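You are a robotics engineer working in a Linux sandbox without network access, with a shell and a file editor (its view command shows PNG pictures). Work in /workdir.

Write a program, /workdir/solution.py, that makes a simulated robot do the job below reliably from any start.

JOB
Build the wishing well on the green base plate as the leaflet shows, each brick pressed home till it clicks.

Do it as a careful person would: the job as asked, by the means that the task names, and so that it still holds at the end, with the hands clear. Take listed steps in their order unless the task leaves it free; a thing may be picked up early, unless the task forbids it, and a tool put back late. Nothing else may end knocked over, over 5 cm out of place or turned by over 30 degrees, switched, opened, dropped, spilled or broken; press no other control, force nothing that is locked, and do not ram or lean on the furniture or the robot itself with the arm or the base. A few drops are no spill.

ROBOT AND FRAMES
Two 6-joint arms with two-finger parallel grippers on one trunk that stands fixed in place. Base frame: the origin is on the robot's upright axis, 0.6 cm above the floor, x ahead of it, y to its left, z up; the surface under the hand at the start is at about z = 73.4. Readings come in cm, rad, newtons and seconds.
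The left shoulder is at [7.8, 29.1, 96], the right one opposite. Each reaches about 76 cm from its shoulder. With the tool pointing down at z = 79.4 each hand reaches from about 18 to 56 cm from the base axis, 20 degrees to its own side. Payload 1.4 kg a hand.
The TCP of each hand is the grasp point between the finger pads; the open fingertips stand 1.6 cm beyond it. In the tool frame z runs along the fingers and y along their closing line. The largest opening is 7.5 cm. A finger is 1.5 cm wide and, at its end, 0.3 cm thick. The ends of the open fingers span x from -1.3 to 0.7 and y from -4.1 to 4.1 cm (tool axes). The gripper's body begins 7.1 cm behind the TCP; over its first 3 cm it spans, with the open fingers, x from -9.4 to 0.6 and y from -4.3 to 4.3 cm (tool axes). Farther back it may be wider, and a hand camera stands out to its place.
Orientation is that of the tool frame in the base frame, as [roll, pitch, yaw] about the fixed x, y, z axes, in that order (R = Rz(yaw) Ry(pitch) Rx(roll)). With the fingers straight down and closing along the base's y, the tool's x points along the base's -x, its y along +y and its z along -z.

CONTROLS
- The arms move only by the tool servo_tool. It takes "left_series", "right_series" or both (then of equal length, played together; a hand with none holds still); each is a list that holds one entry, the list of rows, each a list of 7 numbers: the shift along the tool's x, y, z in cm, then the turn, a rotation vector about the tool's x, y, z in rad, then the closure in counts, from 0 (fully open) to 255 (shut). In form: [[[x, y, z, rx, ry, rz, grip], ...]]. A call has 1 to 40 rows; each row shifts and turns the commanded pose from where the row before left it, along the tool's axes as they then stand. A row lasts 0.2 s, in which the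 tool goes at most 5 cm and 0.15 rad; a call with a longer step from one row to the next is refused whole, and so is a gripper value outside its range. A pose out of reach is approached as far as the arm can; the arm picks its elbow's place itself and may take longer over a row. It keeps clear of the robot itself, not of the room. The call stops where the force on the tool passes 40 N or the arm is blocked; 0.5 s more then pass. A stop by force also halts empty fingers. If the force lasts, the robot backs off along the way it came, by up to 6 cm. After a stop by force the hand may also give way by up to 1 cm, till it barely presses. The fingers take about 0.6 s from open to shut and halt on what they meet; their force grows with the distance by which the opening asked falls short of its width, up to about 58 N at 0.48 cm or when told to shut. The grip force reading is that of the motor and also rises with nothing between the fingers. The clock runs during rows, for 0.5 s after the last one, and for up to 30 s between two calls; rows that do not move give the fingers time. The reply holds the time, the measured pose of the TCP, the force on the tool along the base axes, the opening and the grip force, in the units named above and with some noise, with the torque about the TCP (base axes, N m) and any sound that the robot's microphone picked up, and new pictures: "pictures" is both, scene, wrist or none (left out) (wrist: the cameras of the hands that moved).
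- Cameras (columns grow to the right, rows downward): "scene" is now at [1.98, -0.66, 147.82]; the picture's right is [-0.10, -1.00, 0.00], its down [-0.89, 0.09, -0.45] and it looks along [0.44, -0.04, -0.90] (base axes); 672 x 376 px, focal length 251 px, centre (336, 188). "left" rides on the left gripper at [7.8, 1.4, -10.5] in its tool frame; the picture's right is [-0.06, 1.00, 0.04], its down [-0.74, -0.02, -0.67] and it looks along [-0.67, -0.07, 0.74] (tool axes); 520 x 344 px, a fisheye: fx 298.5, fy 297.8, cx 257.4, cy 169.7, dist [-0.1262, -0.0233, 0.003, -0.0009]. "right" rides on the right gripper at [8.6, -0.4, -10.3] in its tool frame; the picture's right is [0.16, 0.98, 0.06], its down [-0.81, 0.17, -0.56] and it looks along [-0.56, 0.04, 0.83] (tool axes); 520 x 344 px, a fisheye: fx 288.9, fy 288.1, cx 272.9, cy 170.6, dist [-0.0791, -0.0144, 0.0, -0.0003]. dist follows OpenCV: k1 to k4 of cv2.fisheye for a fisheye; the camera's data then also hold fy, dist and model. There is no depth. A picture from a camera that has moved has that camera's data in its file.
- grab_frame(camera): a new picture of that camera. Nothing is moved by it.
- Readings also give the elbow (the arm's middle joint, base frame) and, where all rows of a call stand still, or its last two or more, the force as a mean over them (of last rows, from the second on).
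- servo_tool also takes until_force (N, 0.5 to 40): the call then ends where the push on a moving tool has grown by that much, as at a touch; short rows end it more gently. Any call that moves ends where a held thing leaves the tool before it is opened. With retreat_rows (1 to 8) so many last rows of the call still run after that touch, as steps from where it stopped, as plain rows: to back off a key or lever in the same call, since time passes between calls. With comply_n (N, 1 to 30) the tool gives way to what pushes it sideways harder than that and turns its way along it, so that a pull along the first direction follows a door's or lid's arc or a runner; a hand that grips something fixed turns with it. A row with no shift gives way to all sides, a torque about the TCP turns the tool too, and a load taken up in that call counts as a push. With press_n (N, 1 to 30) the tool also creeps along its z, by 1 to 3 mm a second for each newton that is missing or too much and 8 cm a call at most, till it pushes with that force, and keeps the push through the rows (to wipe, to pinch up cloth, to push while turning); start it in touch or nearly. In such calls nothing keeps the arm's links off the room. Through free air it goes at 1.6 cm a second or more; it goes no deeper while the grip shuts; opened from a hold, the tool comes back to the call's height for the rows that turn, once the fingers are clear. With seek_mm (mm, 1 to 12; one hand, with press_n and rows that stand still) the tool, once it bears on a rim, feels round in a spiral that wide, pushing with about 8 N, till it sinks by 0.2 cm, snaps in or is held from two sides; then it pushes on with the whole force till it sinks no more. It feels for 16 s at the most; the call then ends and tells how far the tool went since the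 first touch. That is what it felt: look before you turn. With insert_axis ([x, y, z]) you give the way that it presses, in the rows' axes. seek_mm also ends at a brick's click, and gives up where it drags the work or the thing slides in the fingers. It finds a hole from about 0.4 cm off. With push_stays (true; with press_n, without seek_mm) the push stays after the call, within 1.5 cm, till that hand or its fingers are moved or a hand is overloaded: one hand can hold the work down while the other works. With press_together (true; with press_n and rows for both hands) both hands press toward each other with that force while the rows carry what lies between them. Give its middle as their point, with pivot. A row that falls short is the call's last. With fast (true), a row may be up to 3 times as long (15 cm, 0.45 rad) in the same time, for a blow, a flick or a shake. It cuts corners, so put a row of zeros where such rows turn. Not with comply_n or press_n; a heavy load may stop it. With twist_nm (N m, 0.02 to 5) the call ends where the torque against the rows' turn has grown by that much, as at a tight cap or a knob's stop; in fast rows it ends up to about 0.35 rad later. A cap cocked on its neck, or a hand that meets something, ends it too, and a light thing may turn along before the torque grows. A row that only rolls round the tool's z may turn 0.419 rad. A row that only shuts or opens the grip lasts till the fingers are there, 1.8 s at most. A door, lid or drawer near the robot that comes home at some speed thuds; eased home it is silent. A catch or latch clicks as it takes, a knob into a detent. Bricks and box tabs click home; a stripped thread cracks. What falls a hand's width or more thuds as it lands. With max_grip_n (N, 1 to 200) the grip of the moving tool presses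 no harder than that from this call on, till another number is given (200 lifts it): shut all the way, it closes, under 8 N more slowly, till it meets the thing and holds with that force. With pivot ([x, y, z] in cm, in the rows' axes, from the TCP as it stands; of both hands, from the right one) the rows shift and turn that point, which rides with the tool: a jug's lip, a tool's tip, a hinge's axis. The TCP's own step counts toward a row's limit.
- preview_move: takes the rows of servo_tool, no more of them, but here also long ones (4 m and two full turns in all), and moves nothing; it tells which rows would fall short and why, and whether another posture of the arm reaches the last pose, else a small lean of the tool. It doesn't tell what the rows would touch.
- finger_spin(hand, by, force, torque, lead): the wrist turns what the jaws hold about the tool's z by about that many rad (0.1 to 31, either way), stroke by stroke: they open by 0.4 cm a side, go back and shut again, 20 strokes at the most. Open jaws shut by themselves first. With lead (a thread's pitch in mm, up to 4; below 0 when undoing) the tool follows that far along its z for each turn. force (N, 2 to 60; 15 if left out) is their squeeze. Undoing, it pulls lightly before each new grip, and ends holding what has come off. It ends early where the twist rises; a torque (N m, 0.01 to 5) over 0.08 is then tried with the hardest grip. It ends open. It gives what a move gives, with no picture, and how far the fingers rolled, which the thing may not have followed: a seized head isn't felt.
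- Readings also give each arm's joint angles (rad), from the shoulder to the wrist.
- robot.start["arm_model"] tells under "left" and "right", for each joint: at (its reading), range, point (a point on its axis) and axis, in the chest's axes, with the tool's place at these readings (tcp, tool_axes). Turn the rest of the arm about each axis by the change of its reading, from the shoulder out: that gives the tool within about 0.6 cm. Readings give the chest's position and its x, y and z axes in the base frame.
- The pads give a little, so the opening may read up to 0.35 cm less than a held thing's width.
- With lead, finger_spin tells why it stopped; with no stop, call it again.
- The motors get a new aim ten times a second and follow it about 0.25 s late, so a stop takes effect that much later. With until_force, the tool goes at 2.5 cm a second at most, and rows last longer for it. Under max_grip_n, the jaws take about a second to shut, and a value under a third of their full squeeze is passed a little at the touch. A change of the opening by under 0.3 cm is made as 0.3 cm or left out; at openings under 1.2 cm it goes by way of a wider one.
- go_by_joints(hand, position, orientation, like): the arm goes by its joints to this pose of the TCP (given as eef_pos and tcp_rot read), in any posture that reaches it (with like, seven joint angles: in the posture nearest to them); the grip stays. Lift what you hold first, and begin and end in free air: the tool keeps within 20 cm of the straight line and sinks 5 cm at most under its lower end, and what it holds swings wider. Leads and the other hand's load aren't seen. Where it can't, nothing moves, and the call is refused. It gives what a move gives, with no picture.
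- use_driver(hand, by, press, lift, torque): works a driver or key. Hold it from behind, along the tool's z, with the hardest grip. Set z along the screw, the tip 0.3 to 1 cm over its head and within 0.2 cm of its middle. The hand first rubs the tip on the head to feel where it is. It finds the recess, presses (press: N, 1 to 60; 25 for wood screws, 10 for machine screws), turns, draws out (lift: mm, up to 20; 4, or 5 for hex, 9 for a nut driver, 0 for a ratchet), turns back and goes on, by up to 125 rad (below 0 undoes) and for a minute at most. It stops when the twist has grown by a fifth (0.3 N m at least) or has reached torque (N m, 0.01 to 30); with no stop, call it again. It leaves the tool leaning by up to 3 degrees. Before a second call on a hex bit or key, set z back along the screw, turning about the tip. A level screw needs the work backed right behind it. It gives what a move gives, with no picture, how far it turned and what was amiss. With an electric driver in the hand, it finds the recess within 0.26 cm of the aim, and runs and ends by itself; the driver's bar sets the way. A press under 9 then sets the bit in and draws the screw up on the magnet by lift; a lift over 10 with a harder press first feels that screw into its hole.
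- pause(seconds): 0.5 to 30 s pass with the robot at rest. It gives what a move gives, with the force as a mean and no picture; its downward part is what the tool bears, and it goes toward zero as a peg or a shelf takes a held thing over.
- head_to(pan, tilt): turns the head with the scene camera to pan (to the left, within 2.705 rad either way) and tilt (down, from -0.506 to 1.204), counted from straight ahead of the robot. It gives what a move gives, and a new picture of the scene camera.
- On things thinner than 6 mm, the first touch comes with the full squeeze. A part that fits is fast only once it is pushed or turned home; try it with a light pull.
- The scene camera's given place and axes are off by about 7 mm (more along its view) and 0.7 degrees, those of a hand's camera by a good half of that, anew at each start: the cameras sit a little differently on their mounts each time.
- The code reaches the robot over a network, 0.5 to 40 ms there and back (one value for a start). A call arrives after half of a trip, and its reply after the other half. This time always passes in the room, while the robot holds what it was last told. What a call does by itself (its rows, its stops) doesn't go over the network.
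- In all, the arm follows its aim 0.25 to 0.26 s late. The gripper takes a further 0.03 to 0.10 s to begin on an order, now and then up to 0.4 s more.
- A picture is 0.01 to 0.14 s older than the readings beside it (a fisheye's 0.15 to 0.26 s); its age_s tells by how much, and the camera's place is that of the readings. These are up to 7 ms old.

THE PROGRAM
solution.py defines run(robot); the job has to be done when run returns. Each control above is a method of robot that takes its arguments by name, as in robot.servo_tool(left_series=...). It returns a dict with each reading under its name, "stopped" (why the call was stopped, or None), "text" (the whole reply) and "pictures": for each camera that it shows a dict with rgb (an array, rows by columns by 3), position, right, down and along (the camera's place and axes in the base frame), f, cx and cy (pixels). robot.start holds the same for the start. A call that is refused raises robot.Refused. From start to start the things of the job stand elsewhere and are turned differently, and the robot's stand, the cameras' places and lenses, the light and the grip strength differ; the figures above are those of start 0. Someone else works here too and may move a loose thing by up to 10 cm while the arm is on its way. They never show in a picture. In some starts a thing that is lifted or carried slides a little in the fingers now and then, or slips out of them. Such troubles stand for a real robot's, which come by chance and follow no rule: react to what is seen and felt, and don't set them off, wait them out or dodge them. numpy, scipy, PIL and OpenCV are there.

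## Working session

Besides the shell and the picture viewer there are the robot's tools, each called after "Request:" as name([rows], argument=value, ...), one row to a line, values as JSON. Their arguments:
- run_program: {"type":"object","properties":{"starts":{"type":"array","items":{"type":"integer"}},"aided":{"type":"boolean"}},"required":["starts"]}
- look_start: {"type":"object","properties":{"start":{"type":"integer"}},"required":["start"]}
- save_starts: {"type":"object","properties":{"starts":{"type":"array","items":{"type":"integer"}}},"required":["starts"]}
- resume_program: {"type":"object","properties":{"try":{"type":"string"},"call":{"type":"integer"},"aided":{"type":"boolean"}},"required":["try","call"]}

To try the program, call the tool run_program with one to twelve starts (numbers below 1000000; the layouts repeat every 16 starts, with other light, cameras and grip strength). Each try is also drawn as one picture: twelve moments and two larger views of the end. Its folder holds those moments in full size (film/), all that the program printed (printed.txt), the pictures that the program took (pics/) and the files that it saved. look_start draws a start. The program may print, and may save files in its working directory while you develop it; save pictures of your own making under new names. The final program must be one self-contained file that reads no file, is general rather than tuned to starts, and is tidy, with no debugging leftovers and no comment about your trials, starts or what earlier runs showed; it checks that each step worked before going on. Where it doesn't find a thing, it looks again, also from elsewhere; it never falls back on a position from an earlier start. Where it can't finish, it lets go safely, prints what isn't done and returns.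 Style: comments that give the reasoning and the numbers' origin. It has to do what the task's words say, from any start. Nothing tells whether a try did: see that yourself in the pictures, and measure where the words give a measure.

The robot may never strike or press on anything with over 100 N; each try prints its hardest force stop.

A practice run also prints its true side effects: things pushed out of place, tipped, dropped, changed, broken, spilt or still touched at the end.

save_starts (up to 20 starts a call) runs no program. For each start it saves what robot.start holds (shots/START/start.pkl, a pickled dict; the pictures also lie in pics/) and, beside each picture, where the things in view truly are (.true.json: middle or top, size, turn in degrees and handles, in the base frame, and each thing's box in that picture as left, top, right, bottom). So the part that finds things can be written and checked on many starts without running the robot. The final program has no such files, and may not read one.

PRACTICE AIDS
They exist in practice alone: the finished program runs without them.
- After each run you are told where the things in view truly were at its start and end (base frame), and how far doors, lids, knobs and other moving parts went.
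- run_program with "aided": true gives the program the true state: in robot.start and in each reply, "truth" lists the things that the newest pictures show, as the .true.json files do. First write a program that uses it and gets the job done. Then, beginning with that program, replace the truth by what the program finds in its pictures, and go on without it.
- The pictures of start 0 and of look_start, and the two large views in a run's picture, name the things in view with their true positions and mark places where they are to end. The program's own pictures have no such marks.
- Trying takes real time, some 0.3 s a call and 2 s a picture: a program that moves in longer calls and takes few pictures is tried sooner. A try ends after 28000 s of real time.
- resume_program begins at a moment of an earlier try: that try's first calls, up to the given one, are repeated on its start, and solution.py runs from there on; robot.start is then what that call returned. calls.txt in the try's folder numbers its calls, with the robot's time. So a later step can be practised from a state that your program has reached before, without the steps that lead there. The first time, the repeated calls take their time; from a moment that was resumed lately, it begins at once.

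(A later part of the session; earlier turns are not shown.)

Request:
run_program(starts=[192,193,194,195,196,197,198,199,202,203,204,207])

```text
start 192: the program ran to its end; ended at 1389 s after 991 calls; force stops 2, the hardest at 49 N; side effects: none; picture: runs/034_start192/film.png
truly, at the start (base frame, cm): green base plate middle [39.9, -12.0, 74.4], turned 104.0 degrees; blue two-by-two building tile middle [46.9, -25.9, 74.2], turned 93.0 degrees; grey two-by-six brick middle [39.0, -46.3, 75.1], turned 16.0 degrees; grey two-by-six brick middle [39.0, 10.8, 75.1], turned -143.0 degrees; grey two-by-two brick middle [52.5, -23.0, 75.1], turned 155.0 degrees; grey two-by-two brick middle [42.6, 7.0, 75.1], turned 121.0 degrees; white round brick middle [49.4, -3.3, 75.1], turned -71.0 degrees; white round brick middle [23.6, 13.5, 74.6], turned 141.0 degrees; pink round brick middle [53.5, -30.9, 75.1], turned 161.0 degrees; pink round brick middle [31.0, 20.2, 75.1], turned 69.0 degrees; brown two-by-six building plate middle [34.7, -25.7, 74.4], turned 142.0 degrees; purple two-by-two brick middle [49.1, 11.2, 75.1], turned -43.0 degrees; purple two-by-two sloped brick middle [35.6, 0.2, 75.1], turned 19.0 degrees; purple two-by-two sloped brick middle [50.8, 17.6, 75.1], turned -24.0 degrees; purple two-by-two sloped brick middle [24.1, 26.2, 74.6], turned 130.0 degrees; purple two-by-two sloped brick middle [43.8, 31.9, 74.6], turned -135.0 degrees
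truly, at the end (base frame, cm): green base plate middle [38.4, -13.2, 74.4], turned 107.0 degrees; blue two-by-two building tile middle [38.4, -13.2, 74.9], turned 107.0 degrees; grey two-by-six brick middle [35.4, -14.1, 75.7], turned 107.0 degrees; grey two-by-six brick middle [41.5, -12.2, 75.7], turned -73.0 degrees; grey two-by-two brick middle [37.5, -10.1, 75.7], turned -163.0 degrees; grey two-by-two brick middle [39.4, -16.2, 75.7], turned 107.0 degrees; white round brick middle [39.4, -16.2, 77.6], turned -73.0 degrees; white round brick middle [37.5, -10.1, 77.6], turned 17.0 degrees; pink round brick middle [37.5, -10.1, 79.6], turned -163.0 degrees; pink round brick middle [39.3, -16.2, 79.6], turned 17.0 degrees; brown two-by-six building plate middle [38.4, -13.2, 80.8], turned -73.0 degrees; purple two-by-two brick middle [38.4, -13.2, 82.1], turned 17.0 degrees; purple two-by-two sloped brick middle [37.9, -11.7, 84.0], turned 107.0 degrees; purple two-by-two sloped brick middle [39.3, -16.2, 82.1], turned -73.0 degrees; purple two-by-two sloped brick middle [38.8, -14.7, 84.0], turned -73.0 degrees; purple two-by-two sloped brick middle [37.4, -10.1, 82.1], turned 107.0 degrees
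The wishing well is built.

start 193: the program ran to its end; ended at 1442 s after 1029 calls; force stops 0; side effects: none; picture: runs/034_start193/film.png
truly, at the start (base frame, cm): green base plate middle [49.9, -16.6, 75.6], turned 161.0 degrees; blue two-by-two building tile middle [52.4, -28.1, 75.3], turned -99.0 degrees; grey two-by-six brick middle [41.8, -46.5, 76.2], turned -71.0 degrees; grey two-by-six brick middle [58.8, 14.8, 76.2], turned -34.0 degrees; grey two-by-two brick middle [50.3, -4.2, 76.2], turned 159.0 degrees; grey two-by-two brick middle [48.2, -47.4, 76.2], turned -70.0 degrees; white round brick middle [48.9, 11.0, 76.2], turned 11.0 degrees; white round brick middle [42.0, 12.2, 76.2], turned -61.0 degrees; pink round brick middle [59.4, -0.2, 76.2], turned 122.0 degrees; pink round brick middle [58.8, -25.2, 76.2], turned 133.0 degrees; brown two-by-six building plate middle [39.6, -30.9, 75.6], turned -74.0 degrees; purple two-by-two brick middle [51.3, 18.9, 76.2], turned -53.0 degrees; purple two-by-two sloped brick middle [30.0, -29.0, 75.7], turned -54.0 degrees; purple two-by-two sloped brick middle [33.1, -4.8, 75.7], turned -151.0 degrees; purple two-by-two sloped brick middle [51.4, 26.9, 75.7], turned 68.0 degrees; purple two-by-two sloped brick middle [34.3, 25.9, 75.7], turned -153.0 degrees
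truly, at the end (base frame, cm): green base plate middle [49.4, -17.7, 75.6], turned 155.0 degrees; grey two-by-six brick middle [48.0, -20.7, 76.8], turned -25.0 degrees; grey two-by-six brick middle [50.7, -14.8, 76.8], turned -25.0 degrees; grey two-by-two brick middle [46.5, -16.4, 76.8], turned 155.0 degrees; white round brick middle [46.5, -16.4, 78.8], turned -25.0 degrees; purple two-by-two sloped brick middle [46.5, -16.4, 83.2], turned 155.0 degrees; purple two-by-two sloped brick middle [47.9, -17.1, 85.2], turned 155.0 degrees; yellow round brick middle [49.4, -17.8, 87.1], turned 66.0 degrees
The wishing well is built.

start 194: the program ran to its end; ended at 1451 s after 993 calls; force stops 0; side effects: none; picture: runs/034_start194/film.png
truly, at the start (base frame, cm): green base plate middle [45.6, -13.9, 74.4], turned 96.0 degrees; blue two-by-two building tile middle [58.5, -26.1, 74.2], turned -7.0 degrees; grey two-by-six brick middle [43.1, -48.4, 75.0], turned 13.0 degrees; grey two-by-six brick middle [32.5, 26.8, 74.5], turned 25.0 degrees; grey two-by-two brick middle [53.2, -34.7, 75.0], turned -34.0 degrees; grey two-by-two brick middle [30.7, -40.8, 74.5], turned 155.0 degrees; white round brick middle [45.6, 15.7, 75.0], turned 158.0 degrees; white round brick middle [30.3, 7.0, 74.5], turned 143.0 degrees; pink round brick middle [55.4, -2.4, 75.0], turned -137.0 degrees; pink round brick middle [56.2, 8.1, 75.0], turned 129.0 degrees; brown two-by-six building plate middle [37.2, -31.1, 74.4], turned 77.0 degrees; purple two-by-two brick middle [42.9, 7.3, 75.0], turned -55.0 degrees; purple two-by-two sloped brick middle [44.9, -29.8, 75.0], turned -86.0 degrees; purple two-by-two sloped brick middle [46.2, 0.2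, 75.0], turned -46.0 degrees; purple two-by-two sloped brick middle [51.7, 20.7, 75.0], turned -31.0 degrees; purple two-by-two sloped brick middle [29.7, 19.6, 74.5], turned -153.0 degrees
truly, at the end (base frame, cm): green base plate middle [43.9, -14.6, 74.4], turned 92.0 degrees; grey two-by-six brick middle [44.0, -17.8, 75.7], turned 2.0 degrees; grey two-by-six brick middle [43.7, -11.4, 75.7], turned -178.0 degrees; grey two-by-two brick middle [40.7, -14.7, 75.7], turned 92.0 degrees; white round brick middle [40.7, -14.7, 77.6], turned 92.0 degrees; pink round brick middle [40.7, -14.7, 79.5], turned 92.0 degrees; purple two-by-two sloped brick middle [40.7, -14.7, 82.1], turned -178.0 degrees; purple two-by-two sloped brick middle [45.4, -14.6, 84.0], turned 2.0 degrees; purple two-by-two sloped brick middle [42.3, -14.7, 84.0], turned -178.0 degrees; yellow round brick middle [43.8, -14.6, 85.9], turned 92.0 degrees
The wishing well is built.

start 195: the program ran to its end; ended at 1392 s after 990 calls; force stops 0; side effects: none; picture: runs/034_start195/film.png
truly, at the start (base frame, cm): green base plate middle [33.0, -20.2, 75.4], turned -1.0 degrees; blue two-by-two building tile middle [41.4, -30.9, 75.2], turned 47.0 degrees; grey two-by-six brick middle [28.2, -46.9, 76.0], turned 70.0 degrees; grey two-by-six brick middle [43.1, 11.4, 76.0], turned -106.0 degrees; grey two-by-two brick middle [36.8, 9.8, 76.0], turned 115.0 degrees; grey two-by-two brick middle [44.3, -16.1, 76.0], turned -99.0 degrees; white round brick middle [52.1, 19.9, 75.5], turned -37.0 degrees; white round brick middle [41.0, -39.3, 76.0], turned 156.0 degrees; pink round brick middle [47.2, -33.5, 76.0], turned -35.0 degrees; pink round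 brick middle [51.5, 5.9, 76.0], turned 46.0 degrees; brown two-by-six building plate middle [28.1, -33.6, 75.4], turned -91.0 degrees; purple two-by-two brick middle [37.9, 0.4, 76.0], turned -9.0 degrees; purple two-by-two sloped brick middle [34.3, -46.7, 76.0], turned 2.0 degrees; purple two-by-two sloped brick middle [31.5, -5.6, 76.0], turned -133.0 degrees; purple two-by-two sloped brick middle [24.3, 16.7, 75.5], turned -158.0 degrees; purple two-by-two sloped brick middle [41.6, 22.0, 75.5], turned -92.0 degrees
truly, at the end (base frame, cm): green base plate middle [32.2, -21.0, 75.4], turned -2.0 degrees; blue two-by-two building tile middle [32.2, -21.0, 75.8], turned 88.0 degrees; grey two-by-six brick middle [29.0, -20.9, 76.7], turned -92.0 degrees; grey two-by-six brick middle [35.4, -21.1, 76.7], turned -92.0 degrees; grey two-by-two brick middle [32.3, -17.8, 76.6], turned 88.0 degrees; grey two-by-two brick middle [32.1, -24.2, 76.6], turned -92.0 degrees; white round brick middle [32.3, -17.8, 78.6], turned -2.0 degrees; white round brick middle [32.1, -24.2, 78.6], turned 178.0 degrees; pink round brick middle [32.3, -17.8, 80.5], turned -2.0 degrees; pink round brick middle [32.1, -24.2, 80.5], turned -2.0 degrees; brown two-by-six building plate middle [32.2, -21.0, 81.8], turned 88.0 degrees; purple two-by-two brick middle [32.2, -21.0, 83.1], turned -1.0 degrees; purple two-by-two sloped brick middle [32.3, -17.8, 83.1], turned 88.0 degrees; purple two-by-two sloped brick middle [32.1, -24.2, 83.0], turned -92.0 degrees; purple two-by-two sloped brick middle [32.3, -19.4, 85.0], turned 88.0 degrees; purple two-by-two sloped brick middle [32.2, -22.6, 85.0], turned -92.0 degrees
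The wishing well is built.

start 196: the program ran to its end; ended at 1795 s after 1254 calls; force stops 0; side effects: none; picture: runs/034_start196/film.png
truly, at the start (base frame, cm): green base plate middle [53.6, -14.9, 74.5], turned 99.0 degrees; blue two-by-two building tile middle [65.4, -23.2, 74.3], turned 12.0 degrees; grey two-by-six brick middle [66.0, -41.8, 75.1], turned -166.0 degrees; grey two-by-six brick middle [53.9, 32.3, 74.6], turned -107.0 degrees; grey two-by-two brick middle [47.3, -4.0, 75.1], turned -80.0 degrees; grey two-by-two brick middle [51.8, -44.6, 75.1], turned 112.0 degrees; white round brick middle [45.2, 18.3, 75.1], turned -57.0 degrees; white round brick middle [41.0, 32.0, 74.6], turned 35.0 degrees; pink round brick middle [60.6, -31.3, 75.1], turned -83.0 degrees; pink round brick middle [48.4, 13.4, 75.1], turned 70.0 degrees; brown two-by-six building plate middle [49.3, -32.2, 74.5], turned -73.0 degrees; purple two-by-two brick middle [64.6, -15.6, 75.1], turned -155.0 degrees; purple two-by-two sloped brick middle [57.4, -28.0, 75.1], turned 37.0 degrees; purple two-by-two sloped brick middle [59.8, 1.8, 75.1], turned -166.0 degrees; purple two-by-two sloped brick middle [46.3, 7.6, 75.1], turned -104.0 degrees; purple two-by-two sloped brick middle [63.2, 21.0, 75.1], turned 126.0 degrees
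truly, at the end (base frame, cm): green base plate middle [52.8, -14.7, 74.5], turned 93.0 degrees; blue two-by-two building tile middle [52.8, -14.7, 74.9], turned 3.0 degrees; grey two-by-six brick middle [52.6, -11.5, 75.8], turned -177.0 degrees; grey two-by-six brick middle [52.9, -17.9, 75.8], turned 3.0 degrees; grey two-by-two brick middle [56.0, -14.5, 75.8], turned -87.0 degrees; grey two-by-two brick middle [49.6, -14.9, 75.8], turned -177.0 degrees; white round brick middle [49.6, -14.9, 77.7], turned 3.0 degrees; white round brick middle [56.0, -14.6, 77.7], turned 3.0 degrees; pink round brick middle [49.6, -14.9, 79.6], turned 3.0 degrees; pink round brick middle [56.0, -14.6, 79.6], turned 93.0 degrees; brown two-by-six building plate middle [52.8, -14.7, 80.9], turned 3.0 degrees; purple two-by-two sloped brick middle [56.0, -14.6, 82.2], turned 3.0 degrees; purple two-by-two sloped brick middle [51.2, -14.8, 84.1], turned -177.0 degrees; purple two-by-two sloped brick middle [49.6, -14.9, 82.2], turned -177.0 degrees; yellow round brick middle [52.8, -14.7, 86.0], turned 3.0 degrees
The wishing well is built.

start 197: the program ran to its end; ended at 1492 s after 1014 calls; force stops 0; side effects: none; picture: runs/034_start197/film.png
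truly, at the start (base frame, cm): green base plate middle [48.7, -16.4, 74.3], turned 100.0 degrees; blue two-by-two building tile middle [47.0, -27.5, 74.1], turned -110.0 degrees; grey two-by-six brick middle [40.6, -45.2, 75.0], turned 98.0 degrees; grey two-by-six brick middle [61.9, 6.9, 75.0], turned 94.0 degrees; grey two-by-two brick middle [58.4, -4.1, 75.0], turned 158.0 degrees; grey two-by-two brick middle [48.8, -50.8, 75.0], turned 180.0 degrees; white round brick middle [39.5, 28.7, 74.5], turned 25.0 degrees; white round brick middle [60.1, -22.2, 75.0], turned 170.0 degrees; pink round brick middle [49.6, -40.1, 75.0], turned 38.0 degrees; pink round brick middle [58.6, 19.6, 75.0], turned -156.0 degrees; brown two-by-six building plate middle [41.0, -32.9, 74.3], turned -90.0 degrees; purple two-by-two brick middle [35.2, 13.3, 74.5], turned -73.0 degrees; purple two-by-two sloped brick middle [51.3, -0.3, 75.0], turned 25.0 degrees; purple two-by-two sloped brick middle [33.2, 3.2, 74.5], turned -165.0 degrees; purple two-by-two sloped brick middle [48.5, 17.6, 75.0], turned 76.0 degrees; purple two-by-two sloped brick middle [46.4, 10.9, 75.0], turned 12.0 degrees
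truly, at the end (base frame, cm): green base plate middle [48.3, -16.6, 74.3], turned 101.0 degrees; blue two-by-two building tile middle [48.3, -16.6, 74.8], turned -79.0 degrees; grey two-by-six brick middle [48.9, -19.8, 75.6], turned -169.0 degrees; grey two-by-six brick middle [47.6, -13.5, 75.6], turned 11.0 degrees; grey two-by-two brick middle [45.1, -17.3, 75.6], turned 11.0 degrees; white round brick middle [45.1, -17.3, 77.5], turned 101.0 degrees; pink round brick middle [45.1, -17.3, 79.4], turned 101.0 degrees; brown two-by-six building plate middle [48.3, -16.7, 80.7], turned -169.0 degrees; purple two-by-two sloped brick middle [51.4, -16.0, 82.0], turned 11.0 degrees; purple two-by-two sloped brick middle [45.1, -17.3, 82.0], turned -169.0 degrees; purple two-by-two sloped brick middle [46.7, -17.0, 83.9], turned -169.0 degrees; purple two-by-two sloped brick middle [49.8, -16.3, 83.9], turned 11.0 degrees; yellow round brick middle [48.3, -16.7, 85.9], turned -168.0 degrees
The wishing well is built.

start 198: the program ran to its end; ended at 1307 s after 866 calls; force stops 0; side effects: none; picture: runs/034_start198/film.png
truly, at the start (base frame, cm): green base plate middle [44.6, -6.3, 75.0], turned 110.0 degrees; blue two-by-two building tile middle [57.2, -10.5, 74.8], turned 21.0 degrees; grey two-by-six brick middle [56.7, -33.0, 75.7], turned -130.0 degrees; grey two-by-six brick middle [40.9, 20.1, 75.7], turned 20.0 degrees; grey two-by-two brick middle [59.9, -22.7, 75.7], turned -137.0 degrees; grey two-by-two brick middle [48.1, -35.8, 75.7], turned -26.0 degrees; white round brick middle [27.7, 21.2, 75.2], turned 102.0 degrees; white round brick middle [28.8, 15.1, 75.2], turned -105.0 degrees; pink round brick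 middle [54.2, 20.6, 75.7], turned -154.0 degrees; pink round brick middle [38.3, 9.3, 75.7], turned 120.0 degrees; brown two-by-six building plate middle [41.0, -26.4, 75.0], turned -81.0 degrees; purple two-by-two brick middle [39.9, 27.7, 75.7], turned -87.0 degrees; purple two-by-two sloped brick middle [56.0, 11.8, 75.7], turned -157.0 degrees; purple two-by-two sloped brick middle [49.7, -18.8, 75.7], turned 13.0 degrees; purple two-by-two sloped brick middle [57.6, 5.7, 75.7], turned -27.0 degrees; purple two-by-two sloped brick middle [30.9, 37.2, 75.2], turned 39.0 degrees
truly, at the end (base frame, cm): green base plate middle [43.6, -5.1, 75.0], turned 104.0 degrees; blue two-by-two building tile middle [43.6, -5.1, 75.5], turned 14.0 degrees; grey two-by-six brick middle [46.7, -4.3, 76.3], turned -76.0 degrees; grey two-by-six brick middle [40.5, -5.9, 76.3], turned -76.0 degrees; grey two-by-two brick middle [42.8, -2.0, 76.3], turned -166.0 degrees; grey two-by-two brick middle [44.4, -8.2, 76.3], turned 14.0 degrees; white round brick middle [42.8, -2.0, 78.2], turned -166.0 degrees; white round brick middle [44.4, -8.2, 78.2], turned -166.0 degrees; pink round brick middle [42.8, -2.0, 80.2], turned -166.0 degrees; pink round brick middle [44.4, -8.2, 80.2], turned 104.0 degrees; brown two-by-six building plate middle [43.6, -5.1, 81.5], turned -76.0 degrees; purple two-by-two brick middle [43.6, -5.1, 82.7], turned -76.0 degrees; purple two-by-two sloped brick middle [43.1, -3.6, 84.7], turned 104.0 degrees; purple two-by-two sloped brick middle [42.8, -2.0, 82.7], turned 105.0 degrees; purple two-by-two sloped brick middle [44.3, -8.2, 82.7], turned -76.0 degrees; purple two-by-two sloped brick middle [43.9, -6.7, 84.7], turned -76.0 degrees
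The wishing well is built.

start 199: the program ran to its end; ended at 1547 s after 1059 calls; force stops 0; side effects: none; picture: runs/034_start199/film.png
truly, at the start (base frame, cm): green base plate middle [47.0, -15.1, 75.3], turned 22.0 degrees; blue two-by-two building tile middle [52.9, -29.3, 75.0], turned 84.0 degrees; grey two-by-six brick middle [37.2, -46.5, 75.9], turned 90.0 degrees; grey two-by-six brick middle [56.3, 25.7, 75.4], turned -1.0 degrees; grey two-by-two brick middle [44.4, 18.9, 75.9], turned 104.0 degrees; grey two-by-two brick middle [31.3, -42.1, 75.4], turned 13.0 degrees; white round brick middle [53.5, -42.1, 75.9], turned 14.0 degrees; white round brick middle [42.6, 9.0, 75.9], turned -51.0 degrees; pink round brick middle [61.4, 15.6, 75.9], turned 167.0 degrees; pink round brick middle [42.3, 0.4, 75.9], turned 111.0 degrees; brown two-by-six building plate middle [38.5, -32.0, 75.3], turned -84.0 degrees; purple two-by-two brick middle [43.1, 28.5, 75.4], turned -39.0 degrees; purple two-by-two sloped brick middle [50.8, -0.1, 75.9], turned -18.0 degrees; purple two-by-two sloped brick middle [63.3, 3.2, 75.9], turned -69.0 degrees; purple two-by-two sloped brick middle [44.3, -30.2, 75.9], turned 55.0 degrees; purple two-by-two sloped brick middle [36.9, 20.6, 75.4], turned -28.0 degrees
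truly, at the end (base frame, cm): green base plate middle [47.3, -15.6, 75.3], turned 22.0 degrees; grey two-by-six brick middle [46.1, -12.6, 76.5], turned -158.0 degrees; grey two-by-six brick middle [48.5, -18.6, 76.6], turned 22.0 degrees; grey two-by-two brick middle [44.3, -16.8, 76.5], turned -68.0 degrees; purple two-by-two sloped brick middle [48.8, -15.0, 84.9], turned 22.0 degrees; purple two-by-two sloped brick middle [45.8, -16.2, 84.9], turned -158.0 degrees; purple two-by-two sloped brick middle [44.3, -16.8, 82.9], turned -158.0 degrees; yellow round brick middle [47.3, -15.6, 86.8], turned -158.0 degrees
The wishing well is built.

start 202: the program ran to its end; ended at 1467 s after 997 calls; force stops 2, the hardest at 40 N; side effects: none; picture: runs/034_start202/film.png
truly, at the start (base frame, cm): green base plate middle [45.9, 2.4, 74.3], turned -116.0 degrees; blue two-by-two building tile middle [48.8, -13.5, 74.1], turned -102.0 degrees; grey two-by-six brick middle [53.1, -27.7, 74.9], turned 160.0 degrees; grey two-by-six brick middle [53.5, 34.0, 74.9], turned 16.0 degrees; grey two-by-two brick middle [53.0, 13.2, 74.9], turned -6.0 degrees; grey two-by-two brick middle [47.2, 27.0, 74.9], turned -179.0 degrees; white round brick middle [31.5, 40.7, 74.4], turned 130.0 degrees; white round brick middle [30.3, 33.9, 74.4], turned 90.0 degrees; pink round brick middle [57.8, 14.0, 74.9], turned 33.0 degrees; pink round brick middle [49.1, -20.9, 74.9], turned 165.0 degrees; brown two-by-six building plate middle [41.3, -10.8, 74.3], turned -11.0 degrees; purple two-by-two brick middle [30.2, 21.1, 74.4], turned -66.0 degrees; purple two-by-two sloped brick middle [54.3, -13.7, 74.9], turned 109.0 degrees; purple two-by-two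 sloped brick middle [38.3, 12.4, 74.9], turned -153.0 degrees; purple two-by-two sloped brick middle [37.3, -29.7, 74.9], turned -14.0 degrees; purple two-by-two sloped brick middle [38.1, 44.7, 74.4], turned 151.0 degrees
truly, at the end (base frame, cm): green base plate middle [43.8, 1.7, 74.3], turned -111.0 degrees; grey two-by-six brick middle [42.6, -1.2, 75.6], turned 159.0 degrees; grey two-by-six brick middle [45.0, 4.7, 75.6], turned -21.0 degrees; grey two-by-two brick middle [40.8, 2.9, 75.6], turned 69.0 degrees; white round brick middle [40.8, 2.9, 77.5], turned 69.0 degrees; pink round brick middle [40.8, 2.9, 79.4], turned 159.0 degrees; brown two-by-six building plate middle [43.8, 1.7, 80.7], turned -21.0 degrees; purple two-by-two sloped brick middle [42.3, 2.3, 83.9], turned 159.0 degrees; purple two-by-two sloped brick middle [40.8, 2.9, 82.0], turned 159.0 degrees; yellow round brick middle [43.8, 1.7, 85.8], turned 159.0 degrees
The wishing well is built.

start 203: the program ran to its end; ended at 1192 s after 844 calls; force stops 0; side effects: none; picture: runs/034_start203/film.png
truly, at the start (base frame, cm): green base plate middle [42.2, 2.6, 74.1], turned 17.0 degrees; blue two-by-two building tile middle [50.0, -7.1, 73.9], turned 139.0 degrees; grey two-by-six brick middle [50.7, -26.6, 74.8], turned 173.0 degrees; grey two-by-six brick middle [39.1, 35.9, 74.8], turned -178.0 degrees; grey two-by-two brick middle [56.5, 5.5, 74.8], turned 10.0 degrees; grey two-by-two brick middle [53.6, 30.4, 74.8], turned 113.0 degrees; white round brick middle [25.8, 44.5, 74.3], turned -92.0 degrees; white round brick middle [40.9, 28.4, 74.8], turned 44.0 degrees; pink round brick middle [34.3, 25.7, 74.8], turned -111.0 degrees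; pink round brick middle [38.3, -31.1, 74.8], turned 147.0 degrees; brown two-by-six building plate middle [40.5, -13.2, 74.1], turned -145.0 degrees; purple two-by-two brick middle [42.6, 46.5, 74.3], turned 156.0 degrees; purple two-by-two sloped brick middle [29.4, -16.5, 74.3], turned -85.0 degrees; purple two-by-two sloped brick middle [27.7, 20.4, 74.3], turned -86.0 degrees; purple two-by-two sloped brick middle [51.2, -13.1, 74.8], turned -36.0 degrees; purple two-by-two sloped brick middle [26.6, 31.6, 74.3], turned 165.0 degrees
truly, at the end (base frame, cm): green base plate middle [41.6, 3.4, 74.1], turned 20.0 degrees; blue two-by-two building tile middle [41.6, 3.4, 74.6], turned -160.0 degrees; grey two-by-six brick middle [42.7, 0.4, 75.4], turned -160.0 degrees; grey two-by-six brick middle [40.5, 6.4, 75.4], turned -160.0 degrees; grey two-by-two brick middle [44.6, 4.5, 75.4], turned -70.0 degrees; grey two-by-two brick middle [38.6, 2.3, 75.4], turned 20.0 degrees; white round brick middle [44.6, 4.5, 77.3], turned -160.0 degrees; white round brick middle [38.6, 2.3, 77.3], turned 20.0 degrees; pink round brick middle [38.6, 2.3, 79.2], turned -160.0 degrees; pink round brick middle [44.6, 4.5, 79.2], turned -160.0 degrees; brown two-by-six building plate middle [41.6, 3.4, 80.5], turned -160.0 degrees; purple two-by-two brick middle [41.6, 3.4, 81.8], turned 110.0 degrees; purple two-by-two sloped brick middle [38.6, 2.3, 81.8], turned -160.0 degrees; purple two-by-two sloped brick middle [43.1, 3.9, 83.7], turned 20.0 degrees; purple two-by-two sloped brick middle [44.6, 4.5, 81.8], turned 20.0 degrees; purple two-by-two sloped brick middle [40.1, 2.8, 83.7], turned -160.0 degrees
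The wishing well is built.

start 204: the program ran to its end; ended at 1282 s after 861 calls; force stops 0; side effects: none; picture: runs/034_start204/film.png
truly, at the start (base frame, cm): green base plate middle [37.8, -7.3, 74.8], turned 25.0 degrees; blue two-by-two building tile middle [49.1, -18.5, 74.6], turned -161.0 degrees; grey two-by-six brick middle [27.7, -34.8, 75.4], turned 82.0 degrees; grey two-by-six brick middle [47.7, 19.6, 75.4], turned 108.0 degrees; grey two-by-two brick middle [52.5, 20.4, 75.4], turned -145.0 degrees; grey two-by-two brick middle [42.6, 11.3, 75.4], turned -48.0 degrees; white round brick middle [25.6, 23.1, 74.9], turned 50.0 degrees; white round brick middle [25.3, 15.0, 74.9], turned -24.0 degrees; pink round brick middle [49.7, -2.2, 75.4], turned -87.0 degrees; pink round brick middle [38.5, -23.3, 75.4], turned 177.0 degrees; brown two-by-six building plate middle [29.6, -23.1, 74.8], turned -103.0 degrees; purple two-by-two brick middle [27.7, 34.4, 74.9], turned 59.0 degrees; purple two-by-two sloped brick middle [37.7, 16.2, 75.4], turned -57.0 degrees; purple two-by-two sloped brick middle [34.7, 8.9, 75.4], turned -151.0 degrees; purple two-by-two sloped brick middle [39.9, -29.1, 75.4], turned -76.0 degrees; purple two-by-two sloped brick middle [33.4, -36.7, 75.4], turned 147.0 degrees
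truly, at the end (base frame, cm): green base plate middle [36.0, -6.0, 74.8], turned 28.0 degrees; blue two-by-two building tile middle [36.0, -6.0, 75.2], turned -152.0 degrees; grey two-by-six brick middle [33.2, -7.5, 76.1], turned -62.0 degrees; grey two-by-six brick middle [38.9, -4.5, 76.1], turned 118.0 degrees; grey two-by-two brick middle [37.5, -8.9, 76.1], turned -152.0 degrees; grey two-by-two brick middle [34.5, -3.2, 76.1], turned 28.0 degrees; white round brick middle [34.5, -3.2, 78.0], turned 118.0 degrees; pink round brick middle [34.5, -3.2, 79.9], turned -152.0 degrees; brown two-by-six building plate middle [36.0, -6.0, 81.2], turned -62.0 degrees; purple two-by-two sloped brick middle [37.5, -8.9, 82.5], turned -62.0 degrees; purple two-by-two sloped brick middle [34.5, -3.2, 82.5], turned 118.0 degrees; purple two-by-two sloped brick middle [35.3, -4.6, 84.4], turned 118.0 degrees; purple two-by-two sloped brick middle [36.7, -7.4, 84.4], turned -62.0 degrees; yellow round brick middle [36.0, -6.0, 86.3], turned 28.0 degrees
The wishing well is built.

start 207: the program ran to its end; ended at 1346 s after 920 calls; force stops 0; side effects: none; picture: runs/034_start207/film.png
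truly, at the start (base frame, cm): green base plate middle [39.7, 3.2, 74.3], turned 104.0 degrees; blue two-by-two building tile middle [41.6, -9.4, 74.1], turned 107.0 degrees; grey two-by-six brick middle [39.7, -25.9, 75.0], turned -77.0 degrees; grey two-by-six brick middle [48.6, 29.0, 75.0], turned 136.0 degrees; grey two-by-two brick middle [31.3, 37.8, 75.0], turned -180.0 degrees; grey two-by-two brick middle [55.9, -19.1, 75.0], turned 40.0 degrees; white round brick middle [37.5, 49.6, 74.5], turned -94.0 degrees; white round brick middle [42.2, 35.6, 75.0], turned 103.0 degrees; pink round brick middle [35.8, 15.0, 75.0], turned 129.0 degrees; pink round brick middle [47.5, 21.7, 75.0], turned -132.0 degrees; brown two-by-six building plate middle [36.8, -11.8, 74.3], turned -90.0 degrees; purple two-by-two brick middle [53.2, 11.5, 75.0], turned -30.0 degrees; purple two-by-two sloped brick middle [49.5, -13.8, 75.0], turned -52.0 degrees; purple two-by-two sloped brick middle [53.0, -1.2, 75.0], turned 162.0 degrees; purple two-by-two sloped brick middle [24.6, 33.4, 74.5], turned -25.0 degrees; purple two-by-two sloped brick middle [26.7, 45.5, 74.5], turned 79.0 degrees
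truly, at the end (base frame, cm): green base plate middle [39.5, 2.7, 74.3], turned 103.0 degrees; grey two-by-six brick middle [40.2, -0.4, 75.6], turned 13.0 degrees; grey two-by-six brick middle [38.8, 5.8, 75.6], turned -167.0 degrees; grey two-by-two brick middle [42.6, 3.4, 75.6], turned 103.0 degrees; grey two-by-two brick middle [36.4, 2.0, 75.6], turned 103.0 degrees; white round brick middle [36.4, 2.0, 77.5], turned 13.0 degrees; purple two-by-two sloped brick middle [42.6, 3.5, 82.0], turned 14.0 degrees; purple two-by-two sloped brick middle [38.0, 2.4, 83.9], turned -167.0 degrees; purple two-by-two sloped brick middle [41.1, 3.1, 83.9], turned 13.0 degrees; purple two-by-two sloped brick middle [36.4, 2.0, 82.0], turned -167.0 degrees; yellow round brick middle [39.5, 2.7, 85.9], turned -167.0 degrees
The wishing well is built.
```

```bash
cd /workdir; grep -E "TROUBLE|ON TOP|REGRASP|SLID|JAMMED" runs/034_*/exp.txt | head -50; for d in runs/034_*; do echo $d; tail -3 $d/printed.txt; done
```

```text
runs/034_start192/exp.txt:133 TROUBLE the right arm stopped (stopped in row 5 (right hand): the force on the tool passed its limit at 40 N (the readings are from after the stop); the commanded pose is now the measured one)
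runs/034_start192/exp.txt:231 TROUBLE the right arm stopped (stopped in row 6 (right hand): the force on the tool passed its limit at 49 N (the readings are from after the stop); the commanded pose is now the measured one)
runs/034_start192/exp.txt:611 TROUBLE the purple 2x2 brick does not come to rest over its seat
runs/034_start192/exp.txt:677 TROUBLE the purple slope is not where it was
runs/034_start193/exp.txt:976   REGRASP
runs/034_start194/exp.txt: 50 TROUBLE the right arm stopped (stopped in row 2 (right hand): the held thing left the tool; the commanded pose is now the measured one)
runs/034_start194/exp.txt: 56 TROUBLE the blue tile is not where it was
runs/034_start194/exp.txt:655    ON TOP
runs/034_start195/exp.txt:367    ON TOP
runs/034_start195/exp.txt:428 TROUBLE the left arm stopped (out of reach)
runs/034_start195/exp.txt:633    ON TOP
runs/034_start196/exp.txt:205   REGRASP
runs/034_start196/exp.txt:251   REGRASP
runs/034_start196/exp.txt:366   REGRASP
runs/034_start196/exp.txt:446 TROUBLE the grey 2x2 brick is not where it was
runs/034_start196/exp.txt:1020   REGRASP
runs/034_start196/exp.txt:1030    miss [ 1.0 -0.5  0.2|-2.0 -4.9  1.8] hand [-0.4  0.2  1.9|-2.8  4.9 -0.5] m0.56 SLID
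runs/034_start197/exp.txt: 91   REGRASP
runs/034_start197/exp.txt: 97 TROUBLE the fingers did not get hold of the blue tile
runs/034_start197/exp.txt:851    ON TOP
runs/034_start198/exp.txt:500 TROUBLE the brown 2x6 plate is not where it was
runs/034_start198/exp.txt:668    ON TOP
runs/034_start199/exp.txt:739    ON TOP
runs/034_start202/exp.txt:134 TROUBLE the left arm stopped (stopped in row 5 (left hand): the force on the tool passed its limit at 40 N (the readings are from after the stop); the commanded pose is now the measured one)
runs/034_start202/exp.txt:244 TROUBLE the right arm stopped (stopped in row 5 (right hand): the force on the tool passed its limit at 40 N (the readings are from after the stop); the commanded pose is now the measured one)
runs/034_start202/exp.txt:385    miss [-0.5 -2.5  4.7| 0.9 -0.1 -1.1] hand [-0.1 -0.0  0.0|-0.1 -0.1  0.1] m0.27 SLID
runs/034_start202/exp.txt:655   REGRASP
runs/034_start202/exp.txt:712    ON TOP
runs/034_start202/exp.txt:728    ON TOP
runs/034_start202/exp.txt:931    miss [ 0.5  1.6  4.6|-0.1 -1.9 -0.1] hand [ 1.9 -0.0 -2.4| 0.5 -1.7  0.2] m0.31 SLID
runs/034_start204/exp.txt:177 TROUBLE the grey 2x6 brick has moved
runs/034_start204/exp.txt:648    ON TOP
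runs/034_start207/exp.txt:382 TROUBLE the white round brick is not where it was
runs/034_start192
The wishing well is built.
runs/034_start193
The wishing well is built.
runs/034_start194
The wishing well is built.
runs/034_start195
The wishing well is built.
runs/034_start196
The wishing well is built.
runs/034_start197
The wishing well is built.
runs/034_start198
The wishing well is built.
runs/034_start199
The wishing well is built.
runs/034_start202
The wishing well is built.
runs/034_start203
The wishing well is built.
runs/034_start204
The wishing well is built.
runs/034_start207
The wishing well is built.
```

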